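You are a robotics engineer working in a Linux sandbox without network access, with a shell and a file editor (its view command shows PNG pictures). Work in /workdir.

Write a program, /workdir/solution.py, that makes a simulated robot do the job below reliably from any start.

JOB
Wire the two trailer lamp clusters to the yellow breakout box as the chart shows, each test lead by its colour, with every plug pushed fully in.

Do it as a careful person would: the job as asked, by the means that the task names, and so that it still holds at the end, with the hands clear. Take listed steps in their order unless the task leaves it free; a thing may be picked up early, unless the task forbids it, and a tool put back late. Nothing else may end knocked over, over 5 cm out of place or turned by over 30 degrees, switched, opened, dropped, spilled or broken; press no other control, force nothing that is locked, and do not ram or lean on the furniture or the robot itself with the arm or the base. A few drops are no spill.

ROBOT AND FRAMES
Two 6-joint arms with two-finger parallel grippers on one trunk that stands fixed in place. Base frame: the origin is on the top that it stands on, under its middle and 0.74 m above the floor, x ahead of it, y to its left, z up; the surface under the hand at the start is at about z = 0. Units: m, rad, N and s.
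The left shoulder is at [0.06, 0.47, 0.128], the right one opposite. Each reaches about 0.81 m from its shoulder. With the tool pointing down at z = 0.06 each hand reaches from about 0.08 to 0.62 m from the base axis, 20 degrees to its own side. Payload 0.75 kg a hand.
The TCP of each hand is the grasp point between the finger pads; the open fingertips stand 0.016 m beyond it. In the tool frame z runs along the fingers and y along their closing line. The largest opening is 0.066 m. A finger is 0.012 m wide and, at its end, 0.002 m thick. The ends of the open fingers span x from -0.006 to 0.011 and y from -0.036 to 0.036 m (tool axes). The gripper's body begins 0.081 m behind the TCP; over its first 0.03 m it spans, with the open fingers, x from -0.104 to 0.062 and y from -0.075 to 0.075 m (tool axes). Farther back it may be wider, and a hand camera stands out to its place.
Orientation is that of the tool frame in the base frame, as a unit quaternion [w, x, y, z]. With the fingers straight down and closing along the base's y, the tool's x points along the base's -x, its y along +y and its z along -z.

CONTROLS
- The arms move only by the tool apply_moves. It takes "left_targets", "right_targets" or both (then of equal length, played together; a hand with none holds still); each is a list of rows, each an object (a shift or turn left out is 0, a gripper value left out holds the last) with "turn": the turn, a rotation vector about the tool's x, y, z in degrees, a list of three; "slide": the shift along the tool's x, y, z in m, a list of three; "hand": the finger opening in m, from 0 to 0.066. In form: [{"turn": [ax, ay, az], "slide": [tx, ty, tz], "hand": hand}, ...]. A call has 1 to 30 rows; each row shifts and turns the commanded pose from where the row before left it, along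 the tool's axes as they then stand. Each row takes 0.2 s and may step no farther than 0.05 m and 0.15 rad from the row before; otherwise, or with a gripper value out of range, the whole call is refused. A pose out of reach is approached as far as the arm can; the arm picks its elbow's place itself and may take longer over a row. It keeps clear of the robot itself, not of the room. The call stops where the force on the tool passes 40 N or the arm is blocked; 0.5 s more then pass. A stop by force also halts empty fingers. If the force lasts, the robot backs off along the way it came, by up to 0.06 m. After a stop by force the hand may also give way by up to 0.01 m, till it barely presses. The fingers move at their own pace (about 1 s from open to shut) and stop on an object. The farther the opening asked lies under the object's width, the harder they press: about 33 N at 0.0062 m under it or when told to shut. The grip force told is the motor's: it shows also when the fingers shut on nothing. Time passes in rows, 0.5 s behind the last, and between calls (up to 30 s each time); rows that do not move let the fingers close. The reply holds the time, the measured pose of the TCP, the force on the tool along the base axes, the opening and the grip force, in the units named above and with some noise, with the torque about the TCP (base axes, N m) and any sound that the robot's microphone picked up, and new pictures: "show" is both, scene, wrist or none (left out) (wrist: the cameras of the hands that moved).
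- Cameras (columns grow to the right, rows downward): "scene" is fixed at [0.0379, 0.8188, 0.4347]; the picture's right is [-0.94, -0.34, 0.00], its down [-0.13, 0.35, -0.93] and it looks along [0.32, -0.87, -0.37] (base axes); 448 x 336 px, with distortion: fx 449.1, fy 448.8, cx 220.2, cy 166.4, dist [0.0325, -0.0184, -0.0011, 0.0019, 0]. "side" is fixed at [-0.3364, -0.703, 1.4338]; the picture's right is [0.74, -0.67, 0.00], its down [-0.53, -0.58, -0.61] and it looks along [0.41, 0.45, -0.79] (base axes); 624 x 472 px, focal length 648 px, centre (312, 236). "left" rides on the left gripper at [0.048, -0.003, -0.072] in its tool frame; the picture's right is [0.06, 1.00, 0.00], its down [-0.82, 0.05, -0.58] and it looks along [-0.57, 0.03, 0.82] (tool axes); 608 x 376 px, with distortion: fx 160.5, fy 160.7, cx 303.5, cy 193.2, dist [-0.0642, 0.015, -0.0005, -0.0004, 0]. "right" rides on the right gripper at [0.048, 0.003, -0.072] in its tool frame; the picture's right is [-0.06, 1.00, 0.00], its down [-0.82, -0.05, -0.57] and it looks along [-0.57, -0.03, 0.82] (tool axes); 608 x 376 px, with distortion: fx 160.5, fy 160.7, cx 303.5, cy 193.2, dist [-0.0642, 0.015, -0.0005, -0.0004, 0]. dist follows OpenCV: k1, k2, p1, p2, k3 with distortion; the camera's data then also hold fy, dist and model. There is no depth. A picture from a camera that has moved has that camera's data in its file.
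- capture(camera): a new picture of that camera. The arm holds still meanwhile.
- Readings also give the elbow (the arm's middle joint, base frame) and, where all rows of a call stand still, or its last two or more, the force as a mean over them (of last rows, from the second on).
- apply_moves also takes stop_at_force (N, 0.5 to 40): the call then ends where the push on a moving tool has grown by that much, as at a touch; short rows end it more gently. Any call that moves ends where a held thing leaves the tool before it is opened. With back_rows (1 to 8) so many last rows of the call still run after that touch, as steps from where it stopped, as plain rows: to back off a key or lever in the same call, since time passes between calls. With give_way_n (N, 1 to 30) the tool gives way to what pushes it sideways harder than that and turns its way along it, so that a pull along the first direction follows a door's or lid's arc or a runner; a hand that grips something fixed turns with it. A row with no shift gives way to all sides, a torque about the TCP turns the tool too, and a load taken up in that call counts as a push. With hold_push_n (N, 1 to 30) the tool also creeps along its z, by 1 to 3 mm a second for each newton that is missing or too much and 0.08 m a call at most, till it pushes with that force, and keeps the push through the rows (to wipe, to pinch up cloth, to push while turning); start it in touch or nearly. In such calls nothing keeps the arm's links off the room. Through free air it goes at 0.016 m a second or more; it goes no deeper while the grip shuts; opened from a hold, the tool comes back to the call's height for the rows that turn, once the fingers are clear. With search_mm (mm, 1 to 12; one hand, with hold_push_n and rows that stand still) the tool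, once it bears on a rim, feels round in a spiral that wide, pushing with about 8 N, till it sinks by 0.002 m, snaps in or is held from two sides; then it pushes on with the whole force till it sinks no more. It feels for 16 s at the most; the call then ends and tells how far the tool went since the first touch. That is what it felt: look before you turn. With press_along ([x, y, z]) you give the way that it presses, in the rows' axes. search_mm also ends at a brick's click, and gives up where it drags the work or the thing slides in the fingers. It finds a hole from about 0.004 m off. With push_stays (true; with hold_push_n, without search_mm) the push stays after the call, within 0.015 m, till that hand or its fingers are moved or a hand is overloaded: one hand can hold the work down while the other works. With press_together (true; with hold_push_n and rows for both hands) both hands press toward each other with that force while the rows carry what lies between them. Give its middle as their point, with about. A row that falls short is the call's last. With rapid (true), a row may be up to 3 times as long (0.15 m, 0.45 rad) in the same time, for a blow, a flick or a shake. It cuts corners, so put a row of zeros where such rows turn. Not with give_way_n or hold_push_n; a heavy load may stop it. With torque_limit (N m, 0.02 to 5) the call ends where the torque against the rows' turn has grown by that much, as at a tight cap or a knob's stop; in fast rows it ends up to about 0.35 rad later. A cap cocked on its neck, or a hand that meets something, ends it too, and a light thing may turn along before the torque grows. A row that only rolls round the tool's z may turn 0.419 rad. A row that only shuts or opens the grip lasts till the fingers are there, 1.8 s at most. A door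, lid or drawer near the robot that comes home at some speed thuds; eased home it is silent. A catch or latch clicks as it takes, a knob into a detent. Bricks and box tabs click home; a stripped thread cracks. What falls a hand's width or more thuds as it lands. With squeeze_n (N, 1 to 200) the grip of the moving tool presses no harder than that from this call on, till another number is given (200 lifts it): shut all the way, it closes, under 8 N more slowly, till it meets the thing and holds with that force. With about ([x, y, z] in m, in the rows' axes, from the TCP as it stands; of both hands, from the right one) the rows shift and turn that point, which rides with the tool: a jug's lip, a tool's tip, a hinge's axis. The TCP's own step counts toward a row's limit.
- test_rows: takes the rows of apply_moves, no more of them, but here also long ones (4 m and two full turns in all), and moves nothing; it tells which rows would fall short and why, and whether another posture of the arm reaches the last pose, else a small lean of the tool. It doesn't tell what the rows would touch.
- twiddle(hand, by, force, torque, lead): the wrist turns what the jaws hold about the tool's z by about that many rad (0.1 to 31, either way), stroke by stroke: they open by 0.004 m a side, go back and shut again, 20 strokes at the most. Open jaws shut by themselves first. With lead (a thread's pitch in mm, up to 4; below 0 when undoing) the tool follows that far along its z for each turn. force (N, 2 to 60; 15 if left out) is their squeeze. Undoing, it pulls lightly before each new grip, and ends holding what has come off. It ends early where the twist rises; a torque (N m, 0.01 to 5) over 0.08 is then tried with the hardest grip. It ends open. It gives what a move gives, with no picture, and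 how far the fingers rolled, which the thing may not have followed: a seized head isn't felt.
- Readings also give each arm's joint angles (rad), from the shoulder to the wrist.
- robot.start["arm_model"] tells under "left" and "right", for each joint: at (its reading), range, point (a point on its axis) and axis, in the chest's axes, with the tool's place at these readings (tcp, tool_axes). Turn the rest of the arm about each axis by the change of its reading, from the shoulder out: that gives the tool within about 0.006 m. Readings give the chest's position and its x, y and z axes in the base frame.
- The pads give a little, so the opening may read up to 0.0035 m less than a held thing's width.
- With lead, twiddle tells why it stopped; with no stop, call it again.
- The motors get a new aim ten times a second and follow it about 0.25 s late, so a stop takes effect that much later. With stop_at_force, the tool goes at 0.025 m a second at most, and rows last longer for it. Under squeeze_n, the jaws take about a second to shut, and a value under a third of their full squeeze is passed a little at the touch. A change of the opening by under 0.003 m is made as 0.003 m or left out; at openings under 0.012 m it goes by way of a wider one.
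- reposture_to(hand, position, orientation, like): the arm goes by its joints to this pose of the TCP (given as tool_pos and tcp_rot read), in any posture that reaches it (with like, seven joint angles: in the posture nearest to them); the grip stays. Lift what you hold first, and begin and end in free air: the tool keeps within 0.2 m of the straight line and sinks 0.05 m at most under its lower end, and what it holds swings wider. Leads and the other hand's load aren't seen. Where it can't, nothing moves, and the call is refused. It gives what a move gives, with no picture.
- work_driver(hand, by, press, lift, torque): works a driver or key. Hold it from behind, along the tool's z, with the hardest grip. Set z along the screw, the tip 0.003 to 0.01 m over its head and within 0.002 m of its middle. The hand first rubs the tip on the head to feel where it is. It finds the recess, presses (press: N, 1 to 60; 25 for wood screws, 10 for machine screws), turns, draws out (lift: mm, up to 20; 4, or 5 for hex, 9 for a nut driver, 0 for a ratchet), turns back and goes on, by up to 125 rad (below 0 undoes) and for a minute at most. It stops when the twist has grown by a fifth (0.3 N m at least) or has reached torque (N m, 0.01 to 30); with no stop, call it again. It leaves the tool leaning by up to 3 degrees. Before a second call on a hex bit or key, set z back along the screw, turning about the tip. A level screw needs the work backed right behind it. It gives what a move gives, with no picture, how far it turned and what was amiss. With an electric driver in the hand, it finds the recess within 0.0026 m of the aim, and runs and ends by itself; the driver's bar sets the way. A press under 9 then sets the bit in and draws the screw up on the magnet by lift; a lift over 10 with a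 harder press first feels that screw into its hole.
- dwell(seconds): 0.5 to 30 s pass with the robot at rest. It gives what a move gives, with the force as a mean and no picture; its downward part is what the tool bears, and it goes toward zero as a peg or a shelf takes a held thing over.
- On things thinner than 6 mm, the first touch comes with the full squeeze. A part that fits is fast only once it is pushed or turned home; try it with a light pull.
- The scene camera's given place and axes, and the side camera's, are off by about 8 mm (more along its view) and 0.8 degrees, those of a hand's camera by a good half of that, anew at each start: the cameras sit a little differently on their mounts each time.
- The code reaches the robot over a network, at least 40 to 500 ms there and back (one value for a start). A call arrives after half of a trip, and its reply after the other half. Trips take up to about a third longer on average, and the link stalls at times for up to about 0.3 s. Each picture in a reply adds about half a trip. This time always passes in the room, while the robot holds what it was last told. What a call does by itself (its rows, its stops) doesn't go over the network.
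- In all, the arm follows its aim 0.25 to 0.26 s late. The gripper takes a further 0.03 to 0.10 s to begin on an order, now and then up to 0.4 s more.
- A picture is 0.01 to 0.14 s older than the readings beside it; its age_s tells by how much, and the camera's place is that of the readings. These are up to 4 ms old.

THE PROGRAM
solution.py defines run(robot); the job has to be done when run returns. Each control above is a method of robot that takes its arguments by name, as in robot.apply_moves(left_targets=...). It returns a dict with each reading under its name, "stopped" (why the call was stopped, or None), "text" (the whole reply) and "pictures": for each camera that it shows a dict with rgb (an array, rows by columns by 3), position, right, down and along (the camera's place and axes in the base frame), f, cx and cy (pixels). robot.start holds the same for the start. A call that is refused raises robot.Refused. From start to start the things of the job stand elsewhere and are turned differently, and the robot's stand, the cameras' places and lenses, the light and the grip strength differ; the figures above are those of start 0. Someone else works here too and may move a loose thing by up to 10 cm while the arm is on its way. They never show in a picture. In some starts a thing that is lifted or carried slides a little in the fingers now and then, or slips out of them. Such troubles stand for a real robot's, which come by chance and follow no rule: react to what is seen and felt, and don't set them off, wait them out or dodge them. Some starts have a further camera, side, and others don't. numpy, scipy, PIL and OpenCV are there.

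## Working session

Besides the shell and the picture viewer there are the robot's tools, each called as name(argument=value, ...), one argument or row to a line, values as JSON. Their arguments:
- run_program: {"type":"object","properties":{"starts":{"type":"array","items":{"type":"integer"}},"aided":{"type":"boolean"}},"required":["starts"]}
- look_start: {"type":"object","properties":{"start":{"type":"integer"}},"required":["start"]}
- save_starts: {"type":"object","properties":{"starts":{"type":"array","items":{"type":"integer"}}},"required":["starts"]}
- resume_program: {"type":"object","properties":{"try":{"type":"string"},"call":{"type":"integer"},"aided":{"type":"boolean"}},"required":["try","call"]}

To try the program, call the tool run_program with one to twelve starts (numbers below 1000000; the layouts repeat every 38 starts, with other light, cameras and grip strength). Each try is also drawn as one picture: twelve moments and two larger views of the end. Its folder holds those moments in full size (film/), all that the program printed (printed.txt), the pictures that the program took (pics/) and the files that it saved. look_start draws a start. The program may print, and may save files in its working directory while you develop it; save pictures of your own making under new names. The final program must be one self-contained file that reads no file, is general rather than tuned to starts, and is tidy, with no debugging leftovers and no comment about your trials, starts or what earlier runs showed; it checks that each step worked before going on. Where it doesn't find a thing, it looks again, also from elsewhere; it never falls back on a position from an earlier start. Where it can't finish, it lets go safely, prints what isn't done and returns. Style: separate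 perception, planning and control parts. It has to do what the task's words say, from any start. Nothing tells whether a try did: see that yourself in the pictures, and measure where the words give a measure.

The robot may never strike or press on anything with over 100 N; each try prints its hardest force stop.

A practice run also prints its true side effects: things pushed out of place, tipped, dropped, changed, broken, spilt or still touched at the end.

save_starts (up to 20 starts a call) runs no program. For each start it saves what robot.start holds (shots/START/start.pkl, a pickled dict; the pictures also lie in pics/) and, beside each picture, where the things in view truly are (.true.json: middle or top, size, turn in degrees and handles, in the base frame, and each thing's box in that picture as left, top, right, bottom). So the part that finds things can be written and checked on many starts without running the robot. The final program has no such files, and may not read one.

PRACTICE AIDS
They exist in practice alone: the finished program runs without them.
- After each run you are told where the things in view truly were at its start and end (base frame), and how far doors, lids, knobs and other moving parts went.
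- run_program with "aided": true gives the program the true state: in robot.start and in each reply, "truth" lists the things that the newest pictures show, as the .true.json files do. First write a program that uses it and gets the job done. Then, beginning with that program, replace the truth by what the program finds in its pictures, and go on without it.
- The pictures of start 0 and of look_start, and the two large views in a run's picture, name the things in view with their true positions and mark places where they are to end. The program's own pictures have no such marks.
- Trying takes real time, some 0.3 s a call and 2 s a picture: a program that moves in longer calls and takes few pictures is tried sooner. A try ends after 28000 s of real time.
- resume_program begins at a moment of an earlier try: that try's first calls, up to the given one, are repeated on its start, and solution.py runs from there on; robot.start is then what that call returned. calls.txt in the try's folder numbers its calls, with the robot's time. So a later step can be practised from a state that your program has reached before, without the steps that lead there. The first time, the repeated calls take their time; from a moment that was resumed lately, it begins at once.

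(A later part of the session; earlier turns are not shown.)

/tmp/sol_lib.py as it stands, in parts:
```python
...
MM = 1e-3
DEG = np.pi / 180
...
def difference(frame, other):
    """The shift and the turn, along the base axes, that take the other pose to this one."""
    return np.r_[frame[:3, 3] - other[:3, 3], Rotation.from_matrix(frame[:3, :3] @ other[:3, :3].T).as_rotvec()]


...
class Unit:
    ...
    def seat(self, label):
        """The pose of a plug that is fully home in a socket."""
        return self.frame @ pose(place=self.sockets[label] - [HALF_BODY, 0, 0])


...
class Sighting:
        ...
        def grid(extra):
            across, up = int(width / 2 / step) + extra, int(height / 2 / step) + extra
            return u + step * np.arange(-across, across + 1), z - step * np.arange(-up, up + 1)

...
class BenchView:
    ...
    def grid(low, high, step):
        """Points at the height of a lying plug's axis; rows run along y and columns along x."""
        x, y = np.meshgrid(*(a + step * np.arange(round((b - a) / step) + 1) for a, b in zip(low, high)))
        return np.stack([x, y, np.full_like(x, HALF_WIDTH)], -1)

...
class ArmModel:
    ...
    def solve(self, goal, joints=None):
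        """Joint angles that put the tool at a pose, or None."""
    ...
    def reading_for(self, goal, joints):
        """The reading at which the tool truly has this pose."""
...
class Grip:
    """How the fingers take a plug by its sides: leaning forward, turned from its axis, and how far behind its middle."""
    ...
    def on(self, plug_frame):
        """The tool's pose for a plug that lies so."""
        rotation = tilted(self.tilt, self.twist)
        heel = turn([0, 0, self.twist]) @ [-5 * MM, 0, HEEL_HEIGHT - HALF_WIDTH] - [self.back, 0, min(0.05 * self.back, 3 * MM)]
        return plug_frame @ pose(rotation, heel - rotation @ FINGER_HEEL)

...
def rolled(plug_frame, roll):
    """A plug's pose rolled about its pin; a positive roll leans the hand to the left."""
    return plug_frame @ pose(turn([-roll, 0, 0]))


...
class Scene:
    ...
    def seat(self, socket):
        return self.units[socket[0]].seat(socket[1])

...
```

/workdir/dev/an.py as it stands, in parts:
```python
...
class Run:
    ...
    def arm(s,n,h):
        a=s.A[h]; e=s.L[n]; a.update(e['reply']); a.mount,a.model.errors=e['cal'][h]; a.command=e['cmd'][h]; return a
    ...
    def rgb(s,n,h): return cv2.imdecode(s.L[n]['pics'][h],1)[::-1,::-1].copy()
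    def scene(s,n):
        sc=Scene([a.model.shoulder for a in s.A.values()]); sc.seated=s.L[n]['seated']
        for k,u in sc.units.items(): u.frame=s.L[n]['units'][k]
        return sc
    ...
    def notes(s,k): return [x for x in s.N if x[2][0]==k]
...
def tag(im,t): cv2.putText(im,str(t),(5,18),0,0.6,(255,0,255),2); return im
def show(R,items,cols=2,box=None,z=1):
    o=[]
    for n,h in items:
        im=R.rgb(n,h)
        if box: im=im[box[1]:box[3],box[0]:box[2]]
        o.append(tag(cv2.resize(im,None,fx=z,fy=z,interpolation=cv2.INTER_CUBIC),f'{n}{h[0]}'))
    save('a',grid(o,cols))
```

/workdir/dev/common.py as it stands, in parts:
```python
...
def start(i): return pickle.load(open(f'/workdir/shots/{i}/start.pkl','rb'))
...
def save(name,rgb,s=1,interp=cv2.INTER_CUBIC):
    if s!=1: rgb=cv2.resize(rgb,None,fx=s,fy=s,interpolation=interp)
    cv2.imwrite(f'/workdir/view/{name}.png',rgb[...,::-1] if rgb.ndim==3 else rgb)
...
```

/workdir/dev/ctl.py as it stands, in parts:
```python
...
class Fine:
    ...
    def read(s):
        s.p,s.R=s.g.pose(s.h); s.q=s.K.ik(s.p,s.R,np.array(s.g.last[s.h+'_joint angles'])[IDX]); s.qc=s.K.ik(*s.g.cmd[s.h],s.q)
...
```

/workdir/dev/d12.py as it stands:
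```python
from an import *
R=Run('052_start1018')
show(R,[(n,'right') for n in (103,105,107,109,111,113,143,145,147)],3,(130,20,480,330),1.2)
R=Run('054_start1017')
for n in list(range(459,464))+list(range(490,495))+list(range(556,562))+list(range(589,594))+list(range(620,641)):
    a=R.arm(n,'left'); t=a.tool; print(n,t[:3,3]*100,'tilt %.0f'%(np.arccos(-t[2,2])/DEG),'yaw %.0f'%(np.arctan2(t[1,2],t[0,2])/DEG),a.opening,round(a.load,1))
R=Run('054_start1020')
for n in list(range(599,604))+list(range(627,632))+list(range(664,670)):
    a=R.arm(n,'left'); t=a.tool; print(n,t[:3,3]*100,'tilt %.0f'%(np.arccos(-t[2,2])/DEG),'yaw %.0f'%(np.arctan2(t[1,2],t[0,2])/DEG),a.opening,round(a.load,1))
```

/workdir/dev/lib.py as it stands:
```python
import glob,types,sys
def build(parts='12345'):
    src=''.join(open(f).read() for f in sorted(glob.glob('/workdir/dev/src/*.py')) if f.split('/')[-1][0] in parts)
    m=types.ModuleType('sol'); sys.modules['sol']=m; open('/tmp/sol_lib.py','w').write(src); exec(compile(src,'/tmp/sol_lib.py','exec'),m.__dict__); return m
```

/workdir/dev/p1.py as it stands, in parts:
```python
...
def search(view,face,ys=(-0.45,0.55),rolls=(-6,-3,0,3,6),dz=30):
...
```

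View /workdir/view/a.png

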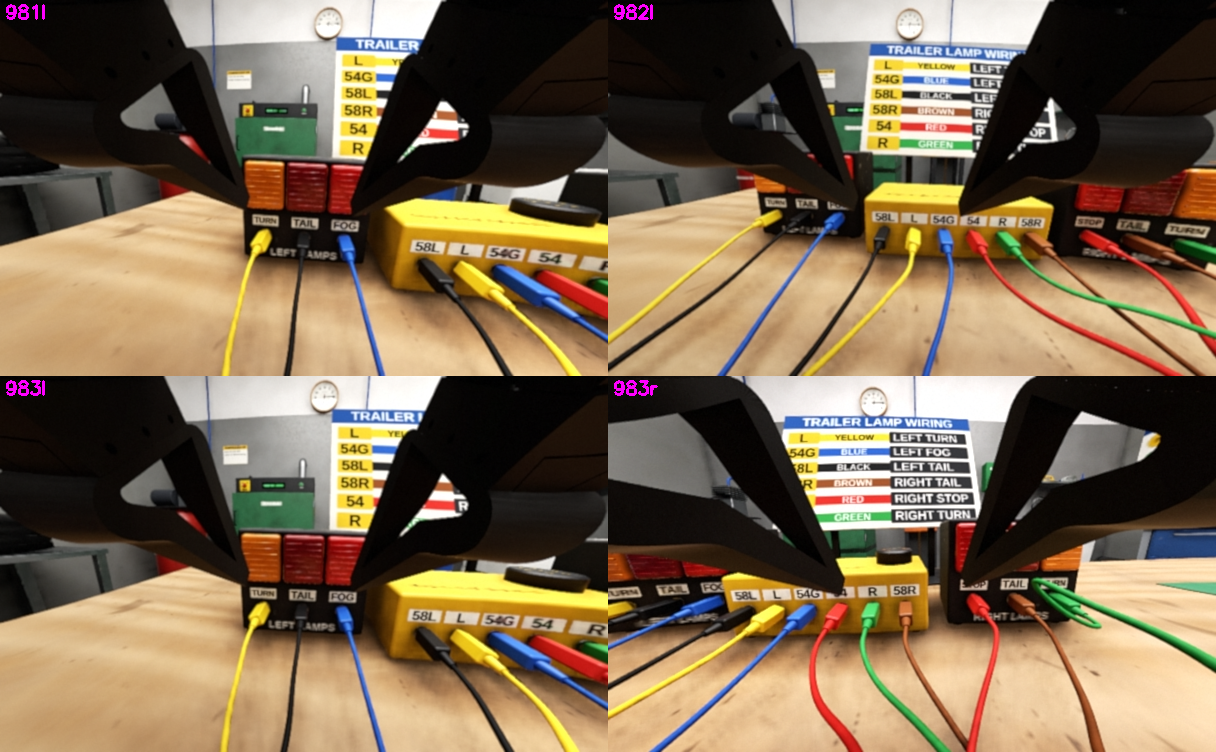

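```bash
cd /workdir/dev; python - <<'EOF'
from an import *
R=Run('052_start1018')
print([(e['n'],e['name'][:3],list(e['pics'])) for e in R.L[100:116]])
print([e['n'] for e in R.L[1:] if e['name']=='capture'])
EOF
sed -i '2,3d' d12.py; python d12.py | paste - -
```

```text
[(100, 'app', []), (101, 'app', []), (102, 'app', []), (103, 'cap', ['right']), (104, 'app', []), (105, 'cap', ['right']), (106, 'app', []), (107, 'cap', ['right']), (108, 'app', []), (109, 'cap', ['right']), (110, 'app', []), (111, 'cap', ['right']), (112, 'app', []), (113, 'cap', ['right']), (114, 'app', []), (115, 'app', [])]
[33, 35, 37, 67, 69, 71, 73, 103, 105, 107, 109, 111, 113, 140, 142, 144, 146, 148, 150, 152, 154, 156, 158, 160, 162, 164, 166]
459 [34.3 -8.3  5.2] tilt 38 yaw -8 0.0125 0.0	460 [36.2 -8.4  7.1] tilt 48 yaw -15 0.0125 2.0
461 [38.  -8.   8.9] tilt 58 yaw -17 0.0127 6.5	462 [38.9 -8.2 12.3] tilt 70 yaw -18 0.012 10.5
463 [39.7 -8.1 14.7] tilt 78 yaw -18 0.012 17.7	490 [34.6 -8.4  5.6] tilt 41 yaw -10 0.012 -0.1
491 [37.1 -8.6  7.9] tilt 53 yaw -18 0.012 2.5	492 [38.1 -8.7 11.5] tilt 65 yaw -19 0.012 5.5
493 [39.2 -8.7 14.6] tilt 77 yaw -19 0.012 6.9	494 [39.2 -8.6 16.3] tilt 80 yaw -19 0.012 13.0
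556 [ 38.1 -13.    9.2] tilt 57 yaw -35 0.012 4.1	557 [ 38.3 -12.9  13.3] tilt 68 yaw -27 0.012 0.2
558 [ 39.  -12.8  15.8] tilt 78 yaw -19 0.012 -0.7	559 [ 39.2 -13.1  18. ] tilt 81 yaw -19 0.012 3.9
560 [ 39.5 -13.1  19.5] tilt 83 yaw -19 0.012 9.4	561 [ 40.4 -12.7  20.6] tilt 84 yaw -18 0.012 14.6
589 [37.7 -7.2  6.1] tilt 48 yaw 4 0.012 -0.8	590 [38.7 -7.2  9.7] tilt 60 yaw 2 0.012 2.2
591 [38.8 -7.4 13.1] tilt 72 yaw 1 0.012 5.3	592 [38.9 -7.4 17.1] tilt 81 yaw -4 0.012 7.0
593 [39.1 -7.5 20. ] tilt 84 yaw -14 0.012 14.7	620 [37.  -6.8  5.6] tilt 40 yaw -1 0.012 4.2
621 [38.5 -7.   9.6] tilt 54 yaw 1 0.012 1.7	622 [38.6 -7.4 12.2] tilt 66 yaw 1 0.012 2.1
623 [38.9 -7.4 15.3] tilt 79 yaw 1 0.012 3.5	624 [39.  -7.5 19.4] tilt 83 yaw -9 0.012 7.3
625 [39.4 -7.8 19.2] tilt 85 yaw -17 0.012 0.3	626 [35.6 -7.6 16.3] tilt 72 yaw -13 0.012 4.3
627 [32.2 -7.  13.8] tilt 58 yaw -9 0.012 3.2	628 [28.7 -6.7 11.9] tilt 45 yaw -6 0.012 1.6
629 [25.1 -6.3  9.1] tilt 31 yaw -1 0.012 2.8	630 [27.6 -6.   7.4] tilt 31 yaw 0 0.012 1.5
631 [29.8 -6.   5.5] tilt 30 yaw 0 0.012 2.0	632 [31.9 -6.1  3.3] tilt 30 yaw 0 0.012 3.4
633 [33.1 -6.2  2.6] tilt 30 yaw 0 0.012 -0.2	634 [33.2 -6.2  2.4] tilt 30 yaw 0 0.0238 2.8
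635 [31.2 -6.5  4.2] tilt 30 yaw 0 0.024 -1.5	636 [29.5 -6.2  6.9] tilt 30 yaw 2 0.024 6.9
637 [27.7 -6.2 10.3] tilt 30 yaw 2 0.024 5.9	638 [25.9 -6.3 13.4] tilt 31 yaw 2 0.024 6.6
639 [23.9 -6.3 16.6] tilt 30 yaw 2 0.024 5.9	640 [21.9 -6.2 21.6] tilt 31 yaw -1 0.024 3.9
599 [28.7 22.7  7.2] tilt 41 yaw -1 0.0032 5.2	600 [31.8 22.5 10.3] tilt 54 yaw 0 0.0032 -1.1
601 [33.1 22.2 14. ] tilt 66 yaw 0 0.0032 -1.8	602 [34.2 22.3 17.3] tilt 79 yaw 0 0.0032 -1.3
603 [34.1 22.3 18.4] tilt 80 yaw 0 0.0032 23.5	627 [29.  13.7  6.8] tilt 37 yaw -44 0.0118 1.8
628 [30.6 13.5  8.9] tilt 47 yaw -17 0.0118 0.4	629 [32.6 12.8 12. ] tilt 60 yaw 1 0.0118 -1.5
630 [33.8 12.5 15.8] tilt 73 yaw -0 0.0118 -3.8	631 [34.1 12.5 18.6] tilt 81 yaw 0 0.0118 14.3
664 [30.  20.9  8.4] tilt 49 yaw 13 0.0013 1.9	665 [32.1 21.4 10.3] tilt 54 yaw 1 0.0013 4.3
666 [33.2 21.4 13.9] tilt 66 yaw 1 0.0013 2.5	667 [34.3 21.4 17.9] tilt 79 yaw 1 0.0013 -3.4
668 [34.3 21.6 19.5] tilt 82 yaw 1 0.0013 10.8	669 [34.2 21.5 21.7] tilt 84 yaw 0 0.0013 20.2
```

```bash
cd /workdir/dev; python - <<'EOF'
from an import *
R=Run('052_start1018')
show(R,[(n,'right') for n in (103,105,107,109,111,113,144,146,148)],3,(130,20,480,330),1.2)
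EOF
```

```text
(no output)
```

View /workdir/view/a.png

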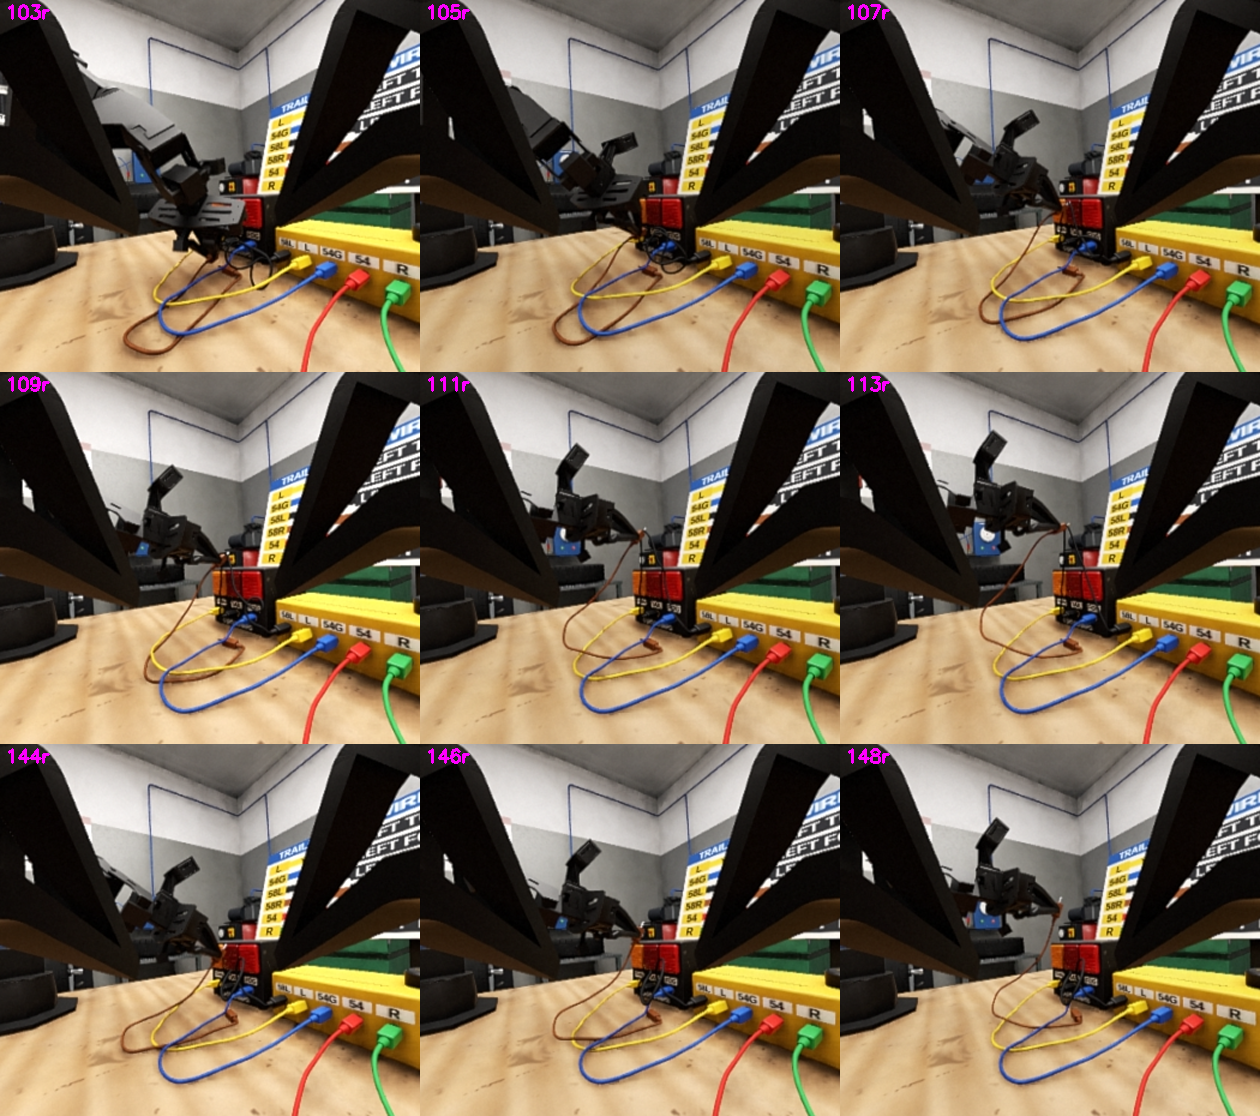

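```bash
cd /workdir/dev; python - <<'EOF'
from an import *
o=[]
for name,ns in (('054_start1017',(447,478,509,543,577,608)),('054_start1020',(587,615,651,681,763,816))):
    R=Run(name)
    for n in ns:
        k=[x[0] for x in R.notes('shaft') if x[0]>n][0]
        im=R.rgb(k,'left')[110:376,130:480]; o.append(tag(cv2.resize(im,None,fx=1.2,fy=1.2,interpolation=cv2.INTER_CUBIC),k))
save('a',grid(o,3))
EOF
```

```text
(no output)
```

View /workdir/view/a.png

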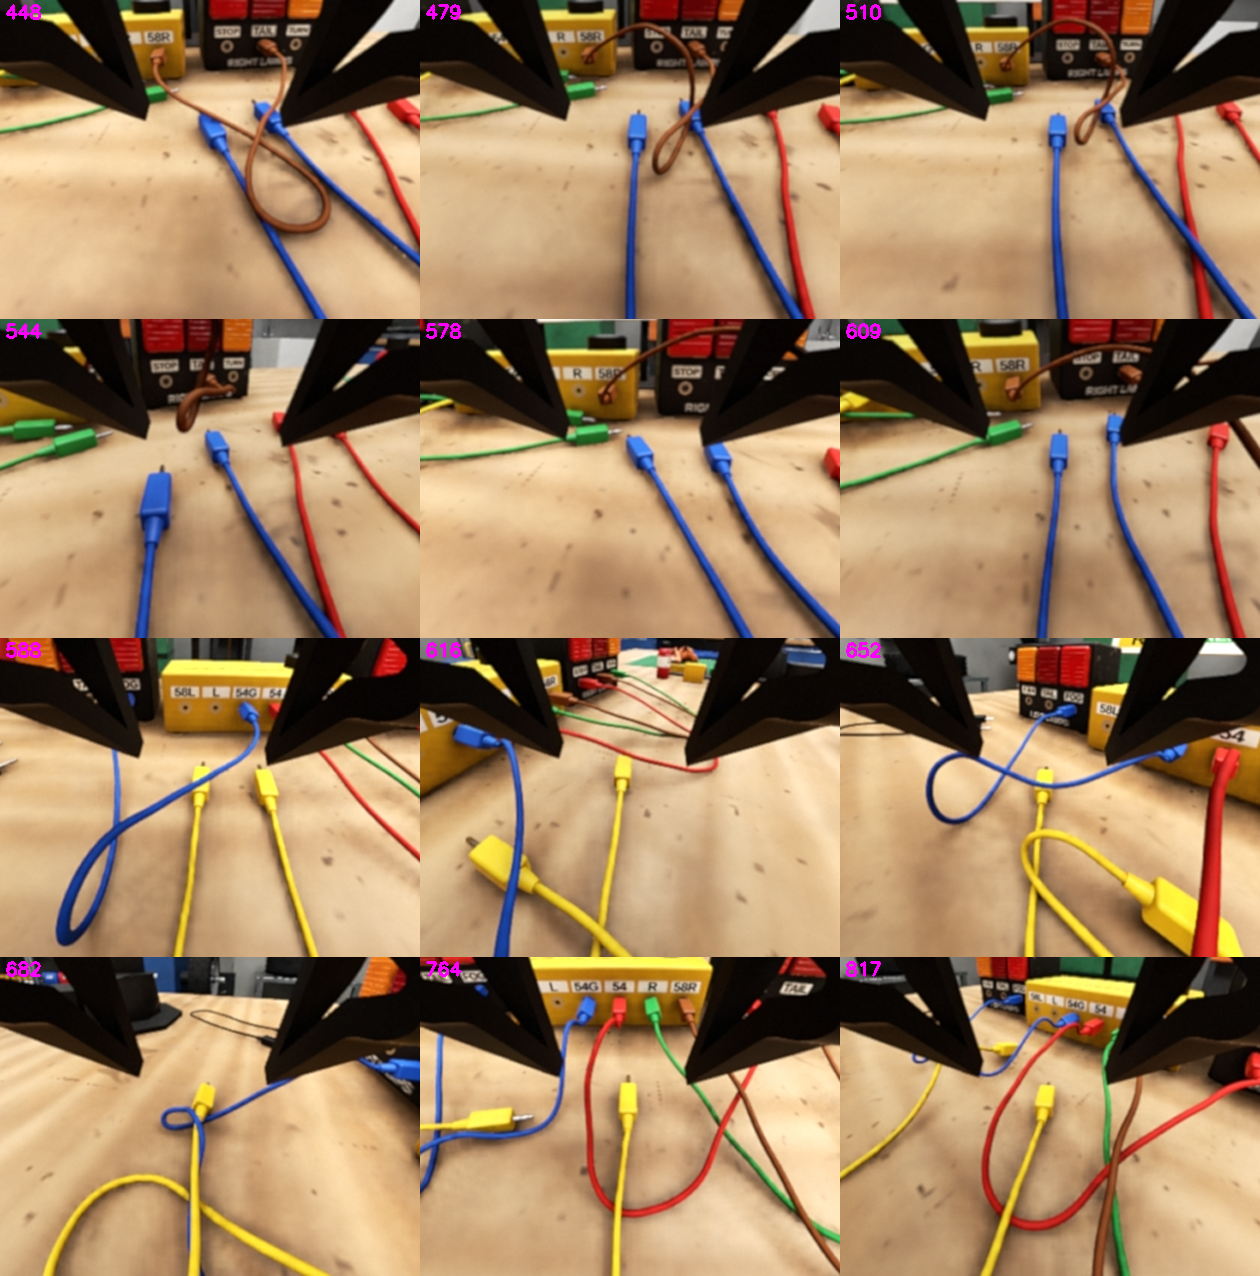

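```bash
cd /workdir/dev; awk '$1>681 && $1<765 || $1>816 && $1<862' ../runs/054_start1020/notes.txt | cut -c1-200; python - <<'EOF'
from an import *
R=Run('054_start1020')
P=[e['n'] for e in R.L[1:] if 'left' in e['pics']]
print([n for n in P if 700<n<900])
show(R,[(815,'left'),(849,'left'),(862,'left'),(1046,'left'),(1127,'left'),(1166,'left')],2)
EOF
```

```text
682 t1434 hover (0.825,(-1.5,3.5),-10)
682 t1434 shaft (0.00941,0.431,0.465,0.369)
689 t1443 down 0 (-0.554,0.294,-0.602)
691 t1446 grip 11.8
706 t1466 aloft (0.263,0.269,0.524) (-0.602,-0.111,6.06,-11.4,-1.83,-5.76) (0.7,4.2,-7.2)
709 t1489 touch (0.358,0.215,0.453)
710 t1494 landed (0.236,0.217,0.339)
721 t1507 hold 11.8 (0.493,1.17,-7.27)
723 t1512 locate 5 (0.785,-1.26,-0.481) -0.109
728 t1518 near (-0.594,1.15,0.273) (-22.1,-1.23,-0.203)
731 t1522 aim 5 (-4.38,0.297,0.415) -2.99
732 t1523 depth 0.761 0
735 t1527 push 0.8 5:3.7 3.5 MISS
736 t1529 aside (1.44,(0.303,0.127))
759 t1557 MISHAP a pose was out of reach
763 t1569 plugs 2 ((yel,30,12,-4,0.772),(yel,28,22,-79,0.74),(bla,33,40,-38,0.724),(bla,36,44,-34,0.705))
763 t1569 STEP yellow left (box,L) (0.3,0.122) -4 (15,0,0) (to,(0.288,0.00673)) -12 0 False
764 t1578 hover (0.876,(-0.5,-1),3)
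764 t1578 shaft (0,0.0608,0.0656,0.0692)
817 t1676 hover (0.95,(-0.5,2),-6)
817 t1676 shaft (0,0.0608,0.0656,0.0692)
824 t1687 down 0 (1.13,0.293,-0.0672)
826 t1689 grip 11.8
832 t1697 hold 11.8 None
833 t1700 STOPPED stopped in row 4 (left hand): the force on the tool passed its limit at 40 N (the readings are from after the stop); the commanded pose is now the measured one
833 t1700 aside (1.1,(0.288,-0.00327))
836 t1704 load 13.3 (0.267,0.151,0.142)
836 t1704 snag (-16.7,-14.6,8.75,-29.7,1.21,-46) (5.5,12,-13.9) (0.267,0.151,0.142)
846 t1718 MISHAP stopped in row 4 (left hand): the force on the tool passed its limit at 40 N (the readings are from after the stop); the commanded pose is now the measured one
850 t1729 plugs 2 ((yel,27,12,13,0.804),(yel,28,17,42,0.722),(bla,33,40,-38,0.7),(bla,36,44,-35,0.654))
850 t1729 STEP yellow left (box,L) (0.276,0.172) 42 (30,0,0) (0,-24) -19.7 0.0167 False
851 t1737 hover (0.783,(2,6),1)
851 t1737 shaft (0.122,0.26,0.256,0.25)
853 t1741 STOPPED stopped in row 1 (left hand): the held thing left the tool; the commanded pose is now the measured one
859 t1749 MISHAP stopped in row 1 (left hand): the held thing left the tool; the commanded pose is now the measured one
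[721, 723, 728, 762, 763, 764, 790, 791, 792, 815, 816, 817, 832, 833, 849, 850, 851, 862, 863, 864, 879, 880, 890, 891, 892, 893, 894]
```

View /workdir/view/a.png

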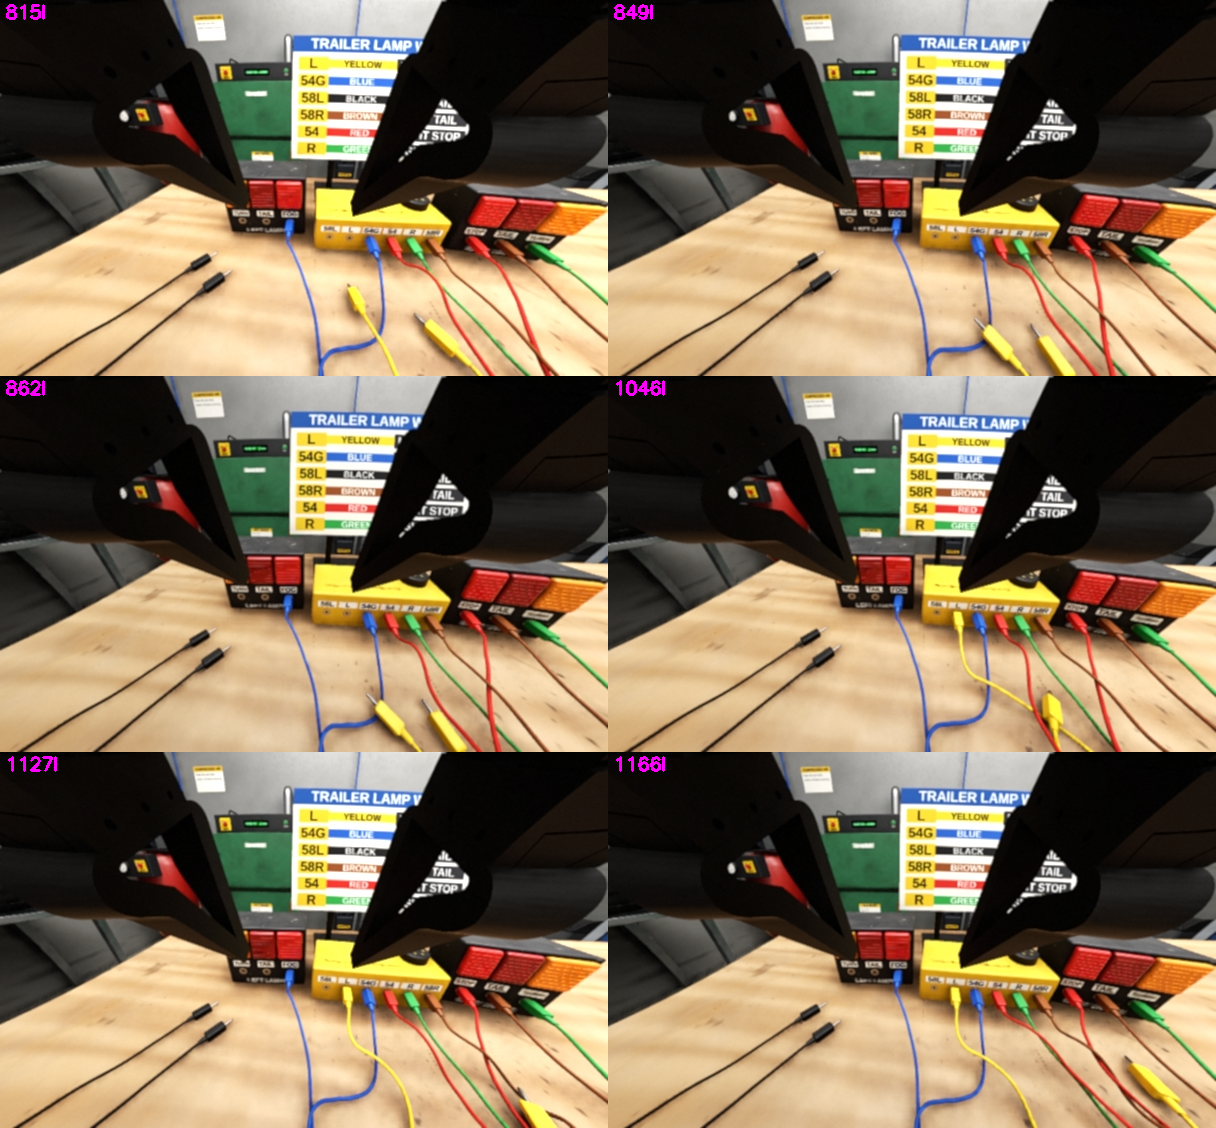

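```bash
cd /workdir/dev; python - <<'EOF'
from an import *
R=Run('054_start1020')
show(R,[(816,'left'),(832,'left'),(833,'left'),(851,'left'),(879,'left'),(880,'left')],2)
for n in (779,780,830,831,832,833,834,835,836,852,853,879,880,1062,1088,1161,1162,1163):
    a=R.arm(n,'left'); t=a.tool; print(n,t[:3,3]*100,'tilt %.0f'%(np.arccos(-t[2,2])/DEG),a.opening,a.force,round(a.load,1),a.joints/DEG,difference(a.command,a.reading)[:3]/MM)
print(R.A['left'].model.ranges/DEG)
print(R.L[735]['reply']['text'][:600])
EOF
```

```text
779 [23.   3.6  9.1] tilt 15 0.0118 [1.4, 11.1, -0.8] 2.2 [ 74.8  23.7  85.1 -17.1  72.1  80.2] [-9.7 -9.8  7.5]
780 [22.4  1.9  7.4] tilt 15 0.0118 [0.4, 15.4, 0.3] 2.0 [ 76.1  27.6  82.1 -17.3  71.8  82.2] [-15.4 -12.6   8.5]
830 [25.  12.6 10.1] tilt 22 0.0118 [3.5, -12.9, -1.4] 1.0 [ 71.8  13.3 100.7 -24.2  73.6  99.1] [0.7 0.1 9.8]
831 [26.  16.3 10.5] tilt 14 0.0118 [8.2, -14.0, -3.8] 3.2 [ 64.4   5.5 108.8 -16.4  67.5  80.3] [-2.7 -0.6  7.7]
832 [26.7 19.5  9.4] tilt 5 0.0118 [12.0, -15.2, -5.2] 2.3 [ 55.7   1.6 115.2  -6.9  62.9  57.7] [-4.1  2.7  5.8]
833 [27.4 21.   9.6] tilt 6 0.0118 [-2.1, 5.1, -2.5] 2.3 [ 53.2  -1.2 118.1  -6.4  60.4  57.1] [-10.3  18.8   4.1]
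834 [26.6 18.6 11.2] tilt 9 0.0118 [-1.6, 7.4, -4.5] 4.3 [ 58.2  -0.4 114.1  -9.7  63.1  63.3] [-0.9 -3.1  2.4]
835 [26.3 16.3 12.8] tilt 12 0.0118 [2.2, 7.8, -8.0] 7.6 [ 62.4   1.6 108.8 -13.5  66.8  68.9] [-7.2 -6.9  4.5]
836 [26.4 14.4 14.3] tilt 15 0.0118 [5.5, 12.0, -13.9] 13.3 [ 65.3   3.9 103.5 -16.9  70.3  73.5] [-16.7 -14.6   8.8]
852 [25.3 15.6  6.5] tilt 30 0.0026 [1.2, -6.0, 1.0] -1.4 [ 72.3  17.9 104.1 -28.9  76.1 125.6] [1.5 0.6 4.4]
853 [25.4 15.7  6.4] tilt 30 0.0019 [-0.8, 1.4, -1.5] 1.5 [ 72.1  17.9 104.3 -28.9  75.7 125.6] [ 4.9  3.4 -4.7]
879 [26.3 19.6  9.3] tilt 5 0.0118 [8.2, -13.5, -3.8] 1.7 [ 56.2   1.4 115.6  -6.6  63.1  58. ] [0.4 2.5 7.2]
880 [26.8 21.8  9.6] tilt 6 0.0122 [19.6, -25.7, -7.9] 4.1 [ 53.1  -2.6 119.7  -6.4  61.1  55.5] [-4.2 10.   3.8]
1062 [26.6 17.  10.5] tilt 27 0.0125 [18.2, -16.6, -11.1] 8.4 [ 64.1  -5.7 125.7 -25.6  42.8  48. ] [-12.6  -4.2   8.6]
1088 [26.3 18.8 12.6] tilt 24 0.0118 [14.0, -19.8, -11.1] 9.3 [ 62.8  -9.2 124.1 -21.5  50.4  52.2] [-4.6  3.   6.9]
1161 [22.  -1.5 13.4] tilt 30 0.0237 [-0.6, 0.0, -6.5] 6.1 [ 82.9  30.   70.3 -32.   81.2  86.4] [ 3.8 -0.8 14.7]
1162 [20.3 -1.6 16.4] tilt 30 0.0237 [0.0, -1.3, -6.8] 6.5 [ 85.   29.1  66.1 -31.7  86.8  85.3] [ 2.9  0.3 15.1]
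1163 [18.3 -1.9 19.4] tilt 30 0.0237 [0.5, -1.4, -6.7] 6.6 [ 87.4  29.   60.4 -31.7  93.   84.4] [ 4.3  2.6 15.5]
[[-175.  175.]
 [-104.   70.]
 [   2.  178.]
 [-175.  175.]
 [-105.  126.]
 [-175.  175.]]
time_s: 1527.3
left_tool_pos: [0.3988, 0.3983, 0.0457]
left_tcp_rot: [0.313, -0.032, 0.947, -0.067]
left_force: [7.4, -2.0, -4.5]
left_torque: [0.18, 0.21, 0.0]
left_gripper_width: 0.0118
left_finger_force: 32.9
left_joint angles: [0.227, -0.098, 0.0, 2.531, -0.466, 0.066, 0.749]
left_elbow: [0.0889, 0.4629, 0.432]
left hand out of reach, approached as far as the arm can: row 4 (row 4: the arm can't take that pose from this posture; short by 0.008 m and 0.07 rad)
right_tool_pos: [0.2377, -0.3887, 0.2537]
right_tcp_rot: [0.037, -0.005, 0.999, 0.011]
right_force: [0.8, 0.7, 0.3]
right_torque: [0
```

View /workdir/view/a.png

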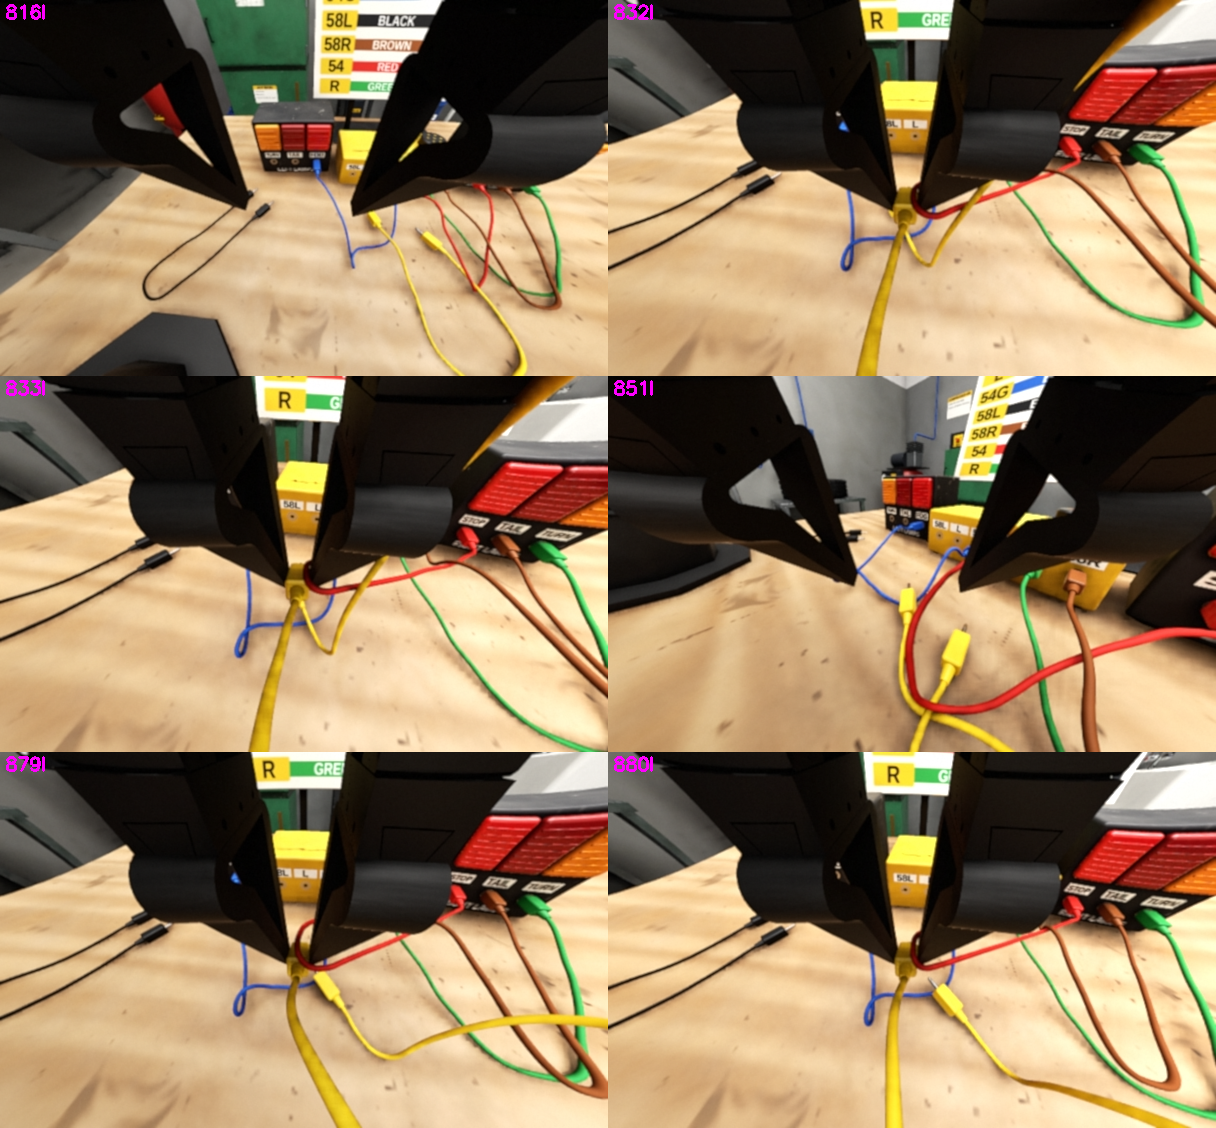

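```bash
cd /workdir/dev; python - <<'EOF'
from an import *
for name,ns in (('054_start1017',(638,639,640,641,642)),('054_start1020',(1161,1162,1163,1164,1165))):
    R=Run(name)
    for n in ns:
        a=R.arm(n,'left'); t=a.tool; r=R.L[n]['reply']; print(n,t[:3,3]*100,a.command[:3,3]*100,a.force,a.joints/DEG,r['left_elbow'],r['right_tool_pos'],r['right_force'],r.get('heard'),r['stopped'])
    print(R.L[ns[2]]['reply']['text'][-300:])
R=Run('054_start1017')
im=cv2.imread('/workdir/start0/pics/000_side.png')[...,::-1]
k=[e['n'] for e in R.L[641:660] if 'left' in e['pics']]
save('a',grid([start(0)['pictures']['side']['rgb'],start(0)['pictures']['scene']['rgb'],R.rgb(k[0],'right'),R.rgb(k[-2],'right')],2)); print(k)
EOF
```

```text
638 [25.9 -6.3 13.4] [25.8 -5.5 14. ] [-0.1, -1.7, -7.1] [ 79.   42.4  48.5 -28.   86.9  84.5] [0.1071, 0.2281, 0.31] [0.2414, -0.3978, 0.2564] [1.0, 0.3, 1.4] None None
639 [23.9 -6.3 16.6] [24.  -5.6 17.2] [-0.4, -1.1, -6.3] [ 81.   41.8  43.5 -27.9  92.8  83.7] [0.0979, 0.2291, 0.312] [0.2414, -0.3978, 0.2564] [0.2, 0.1, 0.8] None None
640 [21.9 -6.2 21.6] [22.1 -5.7 20.4] [-2.5, 23.8, -8.1] [ 83.2  41.5  34.4 -28.7 100.3  81.4] [0.0888, 0.2279, 0.313] [0.2414, -0.3978, 0.2564] [0.2, 1.6, -0.2] None None
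641 [21.9 -6.2 21.8] [21.8 -5.7 21.1] [1.2, -3.9, 0.8] [ 83.3  41.8  33.6 -29.  100.9  81.6] [0.088, 0.2271, 0.312] [0.2414, -0.3978, 0.2564] [0.4, 1.5, -0.8] None None
642 [20.9 -2.3 23.8] [20.4 -1.4 25.3] [4.5, -21.5, 5.9] [ 78.2  35.1  37.2 -12.9 107.1  77.8] [0.105, 0.2529, 0.339] [0.2414, -0.3978, 0.2564] [0.3, -0.2, 0.3] None None
t angles: [0.478, -0.565, 0.0, 1.997, -0.098, 1.672, 0.469]
right_elbow: [-0.0379, -0.5209, 0.4129]
left joints allow a turn about the tool's z of: [4.363, -1.571]
chest position: [-0.0, 0.0, 0.1282]
chest axes: [[1.0, 0.0, 0.0], [0.0, 1.0, 0.0], [0.0, 0.0, 1.0]]
stops so far: 1, the hardest at 40 N
1161 [22.  -1.5 13.4] [22.9 -1.1 14.9] [-0.6, 0.0, -6.5] [ 82.9  30.   70.3 -32.   81.2  86.4] [0.0849, 0.27, 0.358] [0.2432, -0.3825, 0.2516] [0.8, 0.4, -0.2] None None
1162 [20.3 -1.6 16.4] [21.  -1.1 17.9] [0.0, -1.3, -6.8] [ 85.   29.1  66.1 -31.7  86.8  85.3] [0.0771, 0.2729, 0.3609] [0.2432, -0.3825, 0.2516] [0.0, -0.2, 0.1] None None
1163 [18.3 -1.9 19.4] [19.2 -1.1 21. ] [0.5, -1.4, -6.7] [ 87.4  29.   60.4 -31.7  93.   84.4] [0.0689, 0.273, 0.361] [0.2432, -0.3825, 0.2516] [1.2, -0.1, 0.6] None None
1164 [17.  -1.9 20.8] [17.8 -1.4 21. ] [-0.5, 18.8, -6.7] [ 88.8  29.5  57.  -31.8  96.4  83.5] [0.0639, 0.271, 0.3601] [0.2432, -0.3825, 0.2516] [0.3, 0.1, 0.1] None None
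1165 [17.  -1.9 24. ] [17.4 -1.4 24.7] [-2.3, 20.5, -9.2] [ 83.2  32.3  42.1 -17.  106.5  78.5] [0.085, 0.261, 0.3498] [0.2432, -0.3825, 0.2516] [1.0, 1.0, 0.6] None None
gles: [0.471, -0.564, 0.0, 2.009, -0.026, 1.62, 0.464]
right_elbow: [-0.0378, -0.5199, 0.413]
left joints allow a turn about the tool's z of: [4.538, -1.571]
chest position: [0.0001, -0.0001, 0.1279]
chest axes: [[1.0, 0.0, 0.0], [0.0, 1.0, 0.0], [0.0, 0.0, 1.0]]
stops so far: 2, the hardest at 40 N
[643, 644, 645, 646, 647, 648, 649]
```

View /workdir/view/a.png

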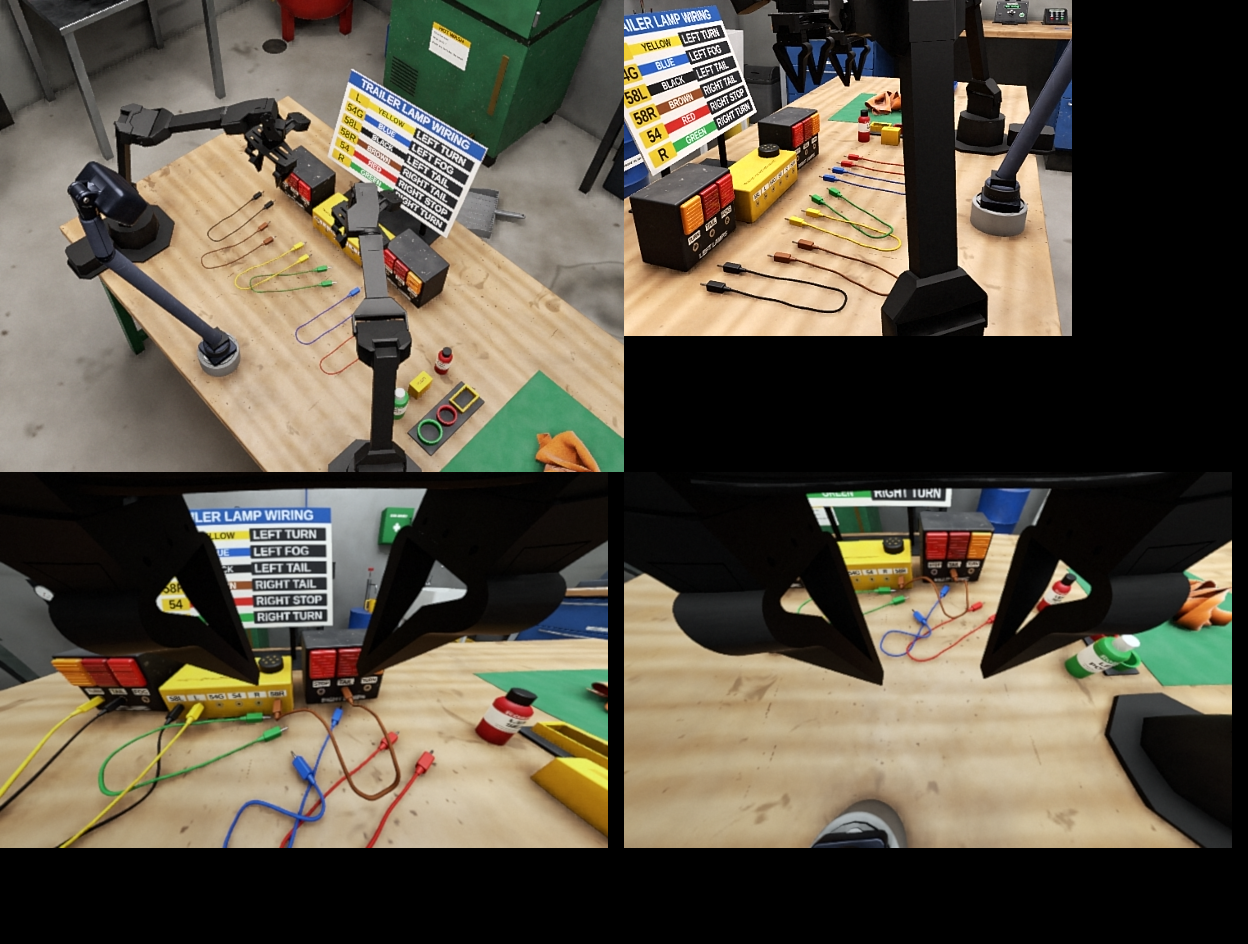

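```bash
cd /workdir/dev; grep STOPPED ../runs/054_*/notes.txt | cut -c1-130; python - <<'EOF'
from an import *
import re,collections
np.set_printoptions(precision=2)
R=Run('054_start1020'); a=R.arm(732,'left'); sc=R.scene(732)
print([R.arm(n,'left').joints for n in (731,732,733,734,735)])
for tilt in (22,30,37):
    g=Grip(tilt*DEG,0,0); o=[]
    for roll in (-24,-12,0,12,24,32,38):
        t=g.on(rolled(sc.seat(('left','TURN')),roll*DEG)); q=a.model.solve(t); q2=a.model.solve(a.model.reading_for(t,a.model.rest))
        o.append('%d: %.2f/%.2f (%.2f)'%(roll,q[4],q2[4],q2[3]))
    print(tilt,*o)
C=collections.Counter()
for f in sorted(glob.glob('../runs/03[789]_*/notes.txt')+glob.glob('../runs/04[0-3]_*/notes.txt')+glob.glob('../runs/054_*/notes.txt')):
    for b in open(f).read().split(' STEP ')[1:]:
        lift=not b.split('\n')[0].endswith('False'); g=re.search(r' grip ([\d.]+)',b)
        if g: C[lift,float(g[1])<7,'aloft' in b,'snag' in b]+=1
for k in sorted(C): print('lift %d cord %d aloft %d snag %d'%k,C[k])
EOF
```

```text
../runs/054_start1017/notes.txt:625 t1108 STOPPED stopped in row 2 (left hand): the force on the tool passed its limit at 40 N (th
../runs/054_start1020/notes.txt:833 t1700 STOPPED stopped in row 4 (left hand): the force on the tool passed its limit at 40 N (th
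../runs/054_start1020/notes.txt:853 t1741 STOPPED stopped in row 1 (left hand): the held thing left the tool; the commanded pose i
../runs/054_start1020/notes.txt:897 t1841 STOPPED stopped in row 1 (left hand): the held thing left the tool; the commanded pose i
../runs/054_start1020/notes.txt:910 t1875 STOPPED stopped in row 1 (left hand): the held thing left the tool; the commanded pose i
../runs/054_start1020/notes.txt:1011 t2062 STOPPED stopped in row 2 (left hand): the held thing left the tool; the commanded pose 
../runs/054_start1020/notes.txt:1145 t2307 STOPPED stopped in row 1 (left hand): the force on the tool passed its limit at 40 N (t
[array([ 0.37, -0.09,  2.51, -1.1 ,  0.3 ,  1.38]), array([ 0.36, -0.08,  2.49, -1.09,  0.3 ,  1.36]), array([ 0.36, -0.08,  2.49, -1.12,  0.3 ,  1.4 ]), array([ 0.36, -0.07,  2.48, -1.11,  0.3 ,  1.38]), array([ 0.23, -0.1 ,  2.53, -0.47,  0.07,  0.75])]
22 -24: 0.87/0.90 (-0.77) -12: 0.69/0.72 (-0.59) 0: 0.53/0.56 (-0.28) 12: 0.46/0.48 (0.23) 24: 0.52/0.54 (0.76) 32: 0.62/0.64 (1.01) 38: 0.71/0.73 (1.15)
30 -24: 0.78/0.81 (-0.98) -12: 0.57/0.60 (-0.84) 0: 0.36/0.40 (-0.54) 12: 0.25/0.28 (0.22) 24: 0.36/0.38 (1.06) 32: 0.50/0.51 (1.32) 38: 0.62/0.63 (1.44)
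37 -24: 0.73/0.75 (-1.20) -12: 0.51/0.54 (-1.15) 0: 0.27/0.30 (-1.04) 12: 0.05/0.08 (0.09) 24: 0.27/0.28 (1.64) 32: 0.45/0.45 (1.74) 38: 0.58/0.58 (1.78)
lift 0 cord 0 aloft 0 snag 0 442
lift 0 cord 0 aloft 0 snag 1 8
lift 0 cord 1 aloft 0 snag 0 58
lift 0 cord 1 aloft 0 snag 1 1
lift 1 cord 0 aloft 0 snag 0 10
lift 1 cord 0 aloft 0 snag 1 23
lift 1 cord 0 aloft 1 snag 0 341
lift 1 cord 1 aloft 0 snag 0 5
lift 1 cord 1 aloft 0 snag 1 3
lift 1 cord 1 aloft 1 snag 0 5
```

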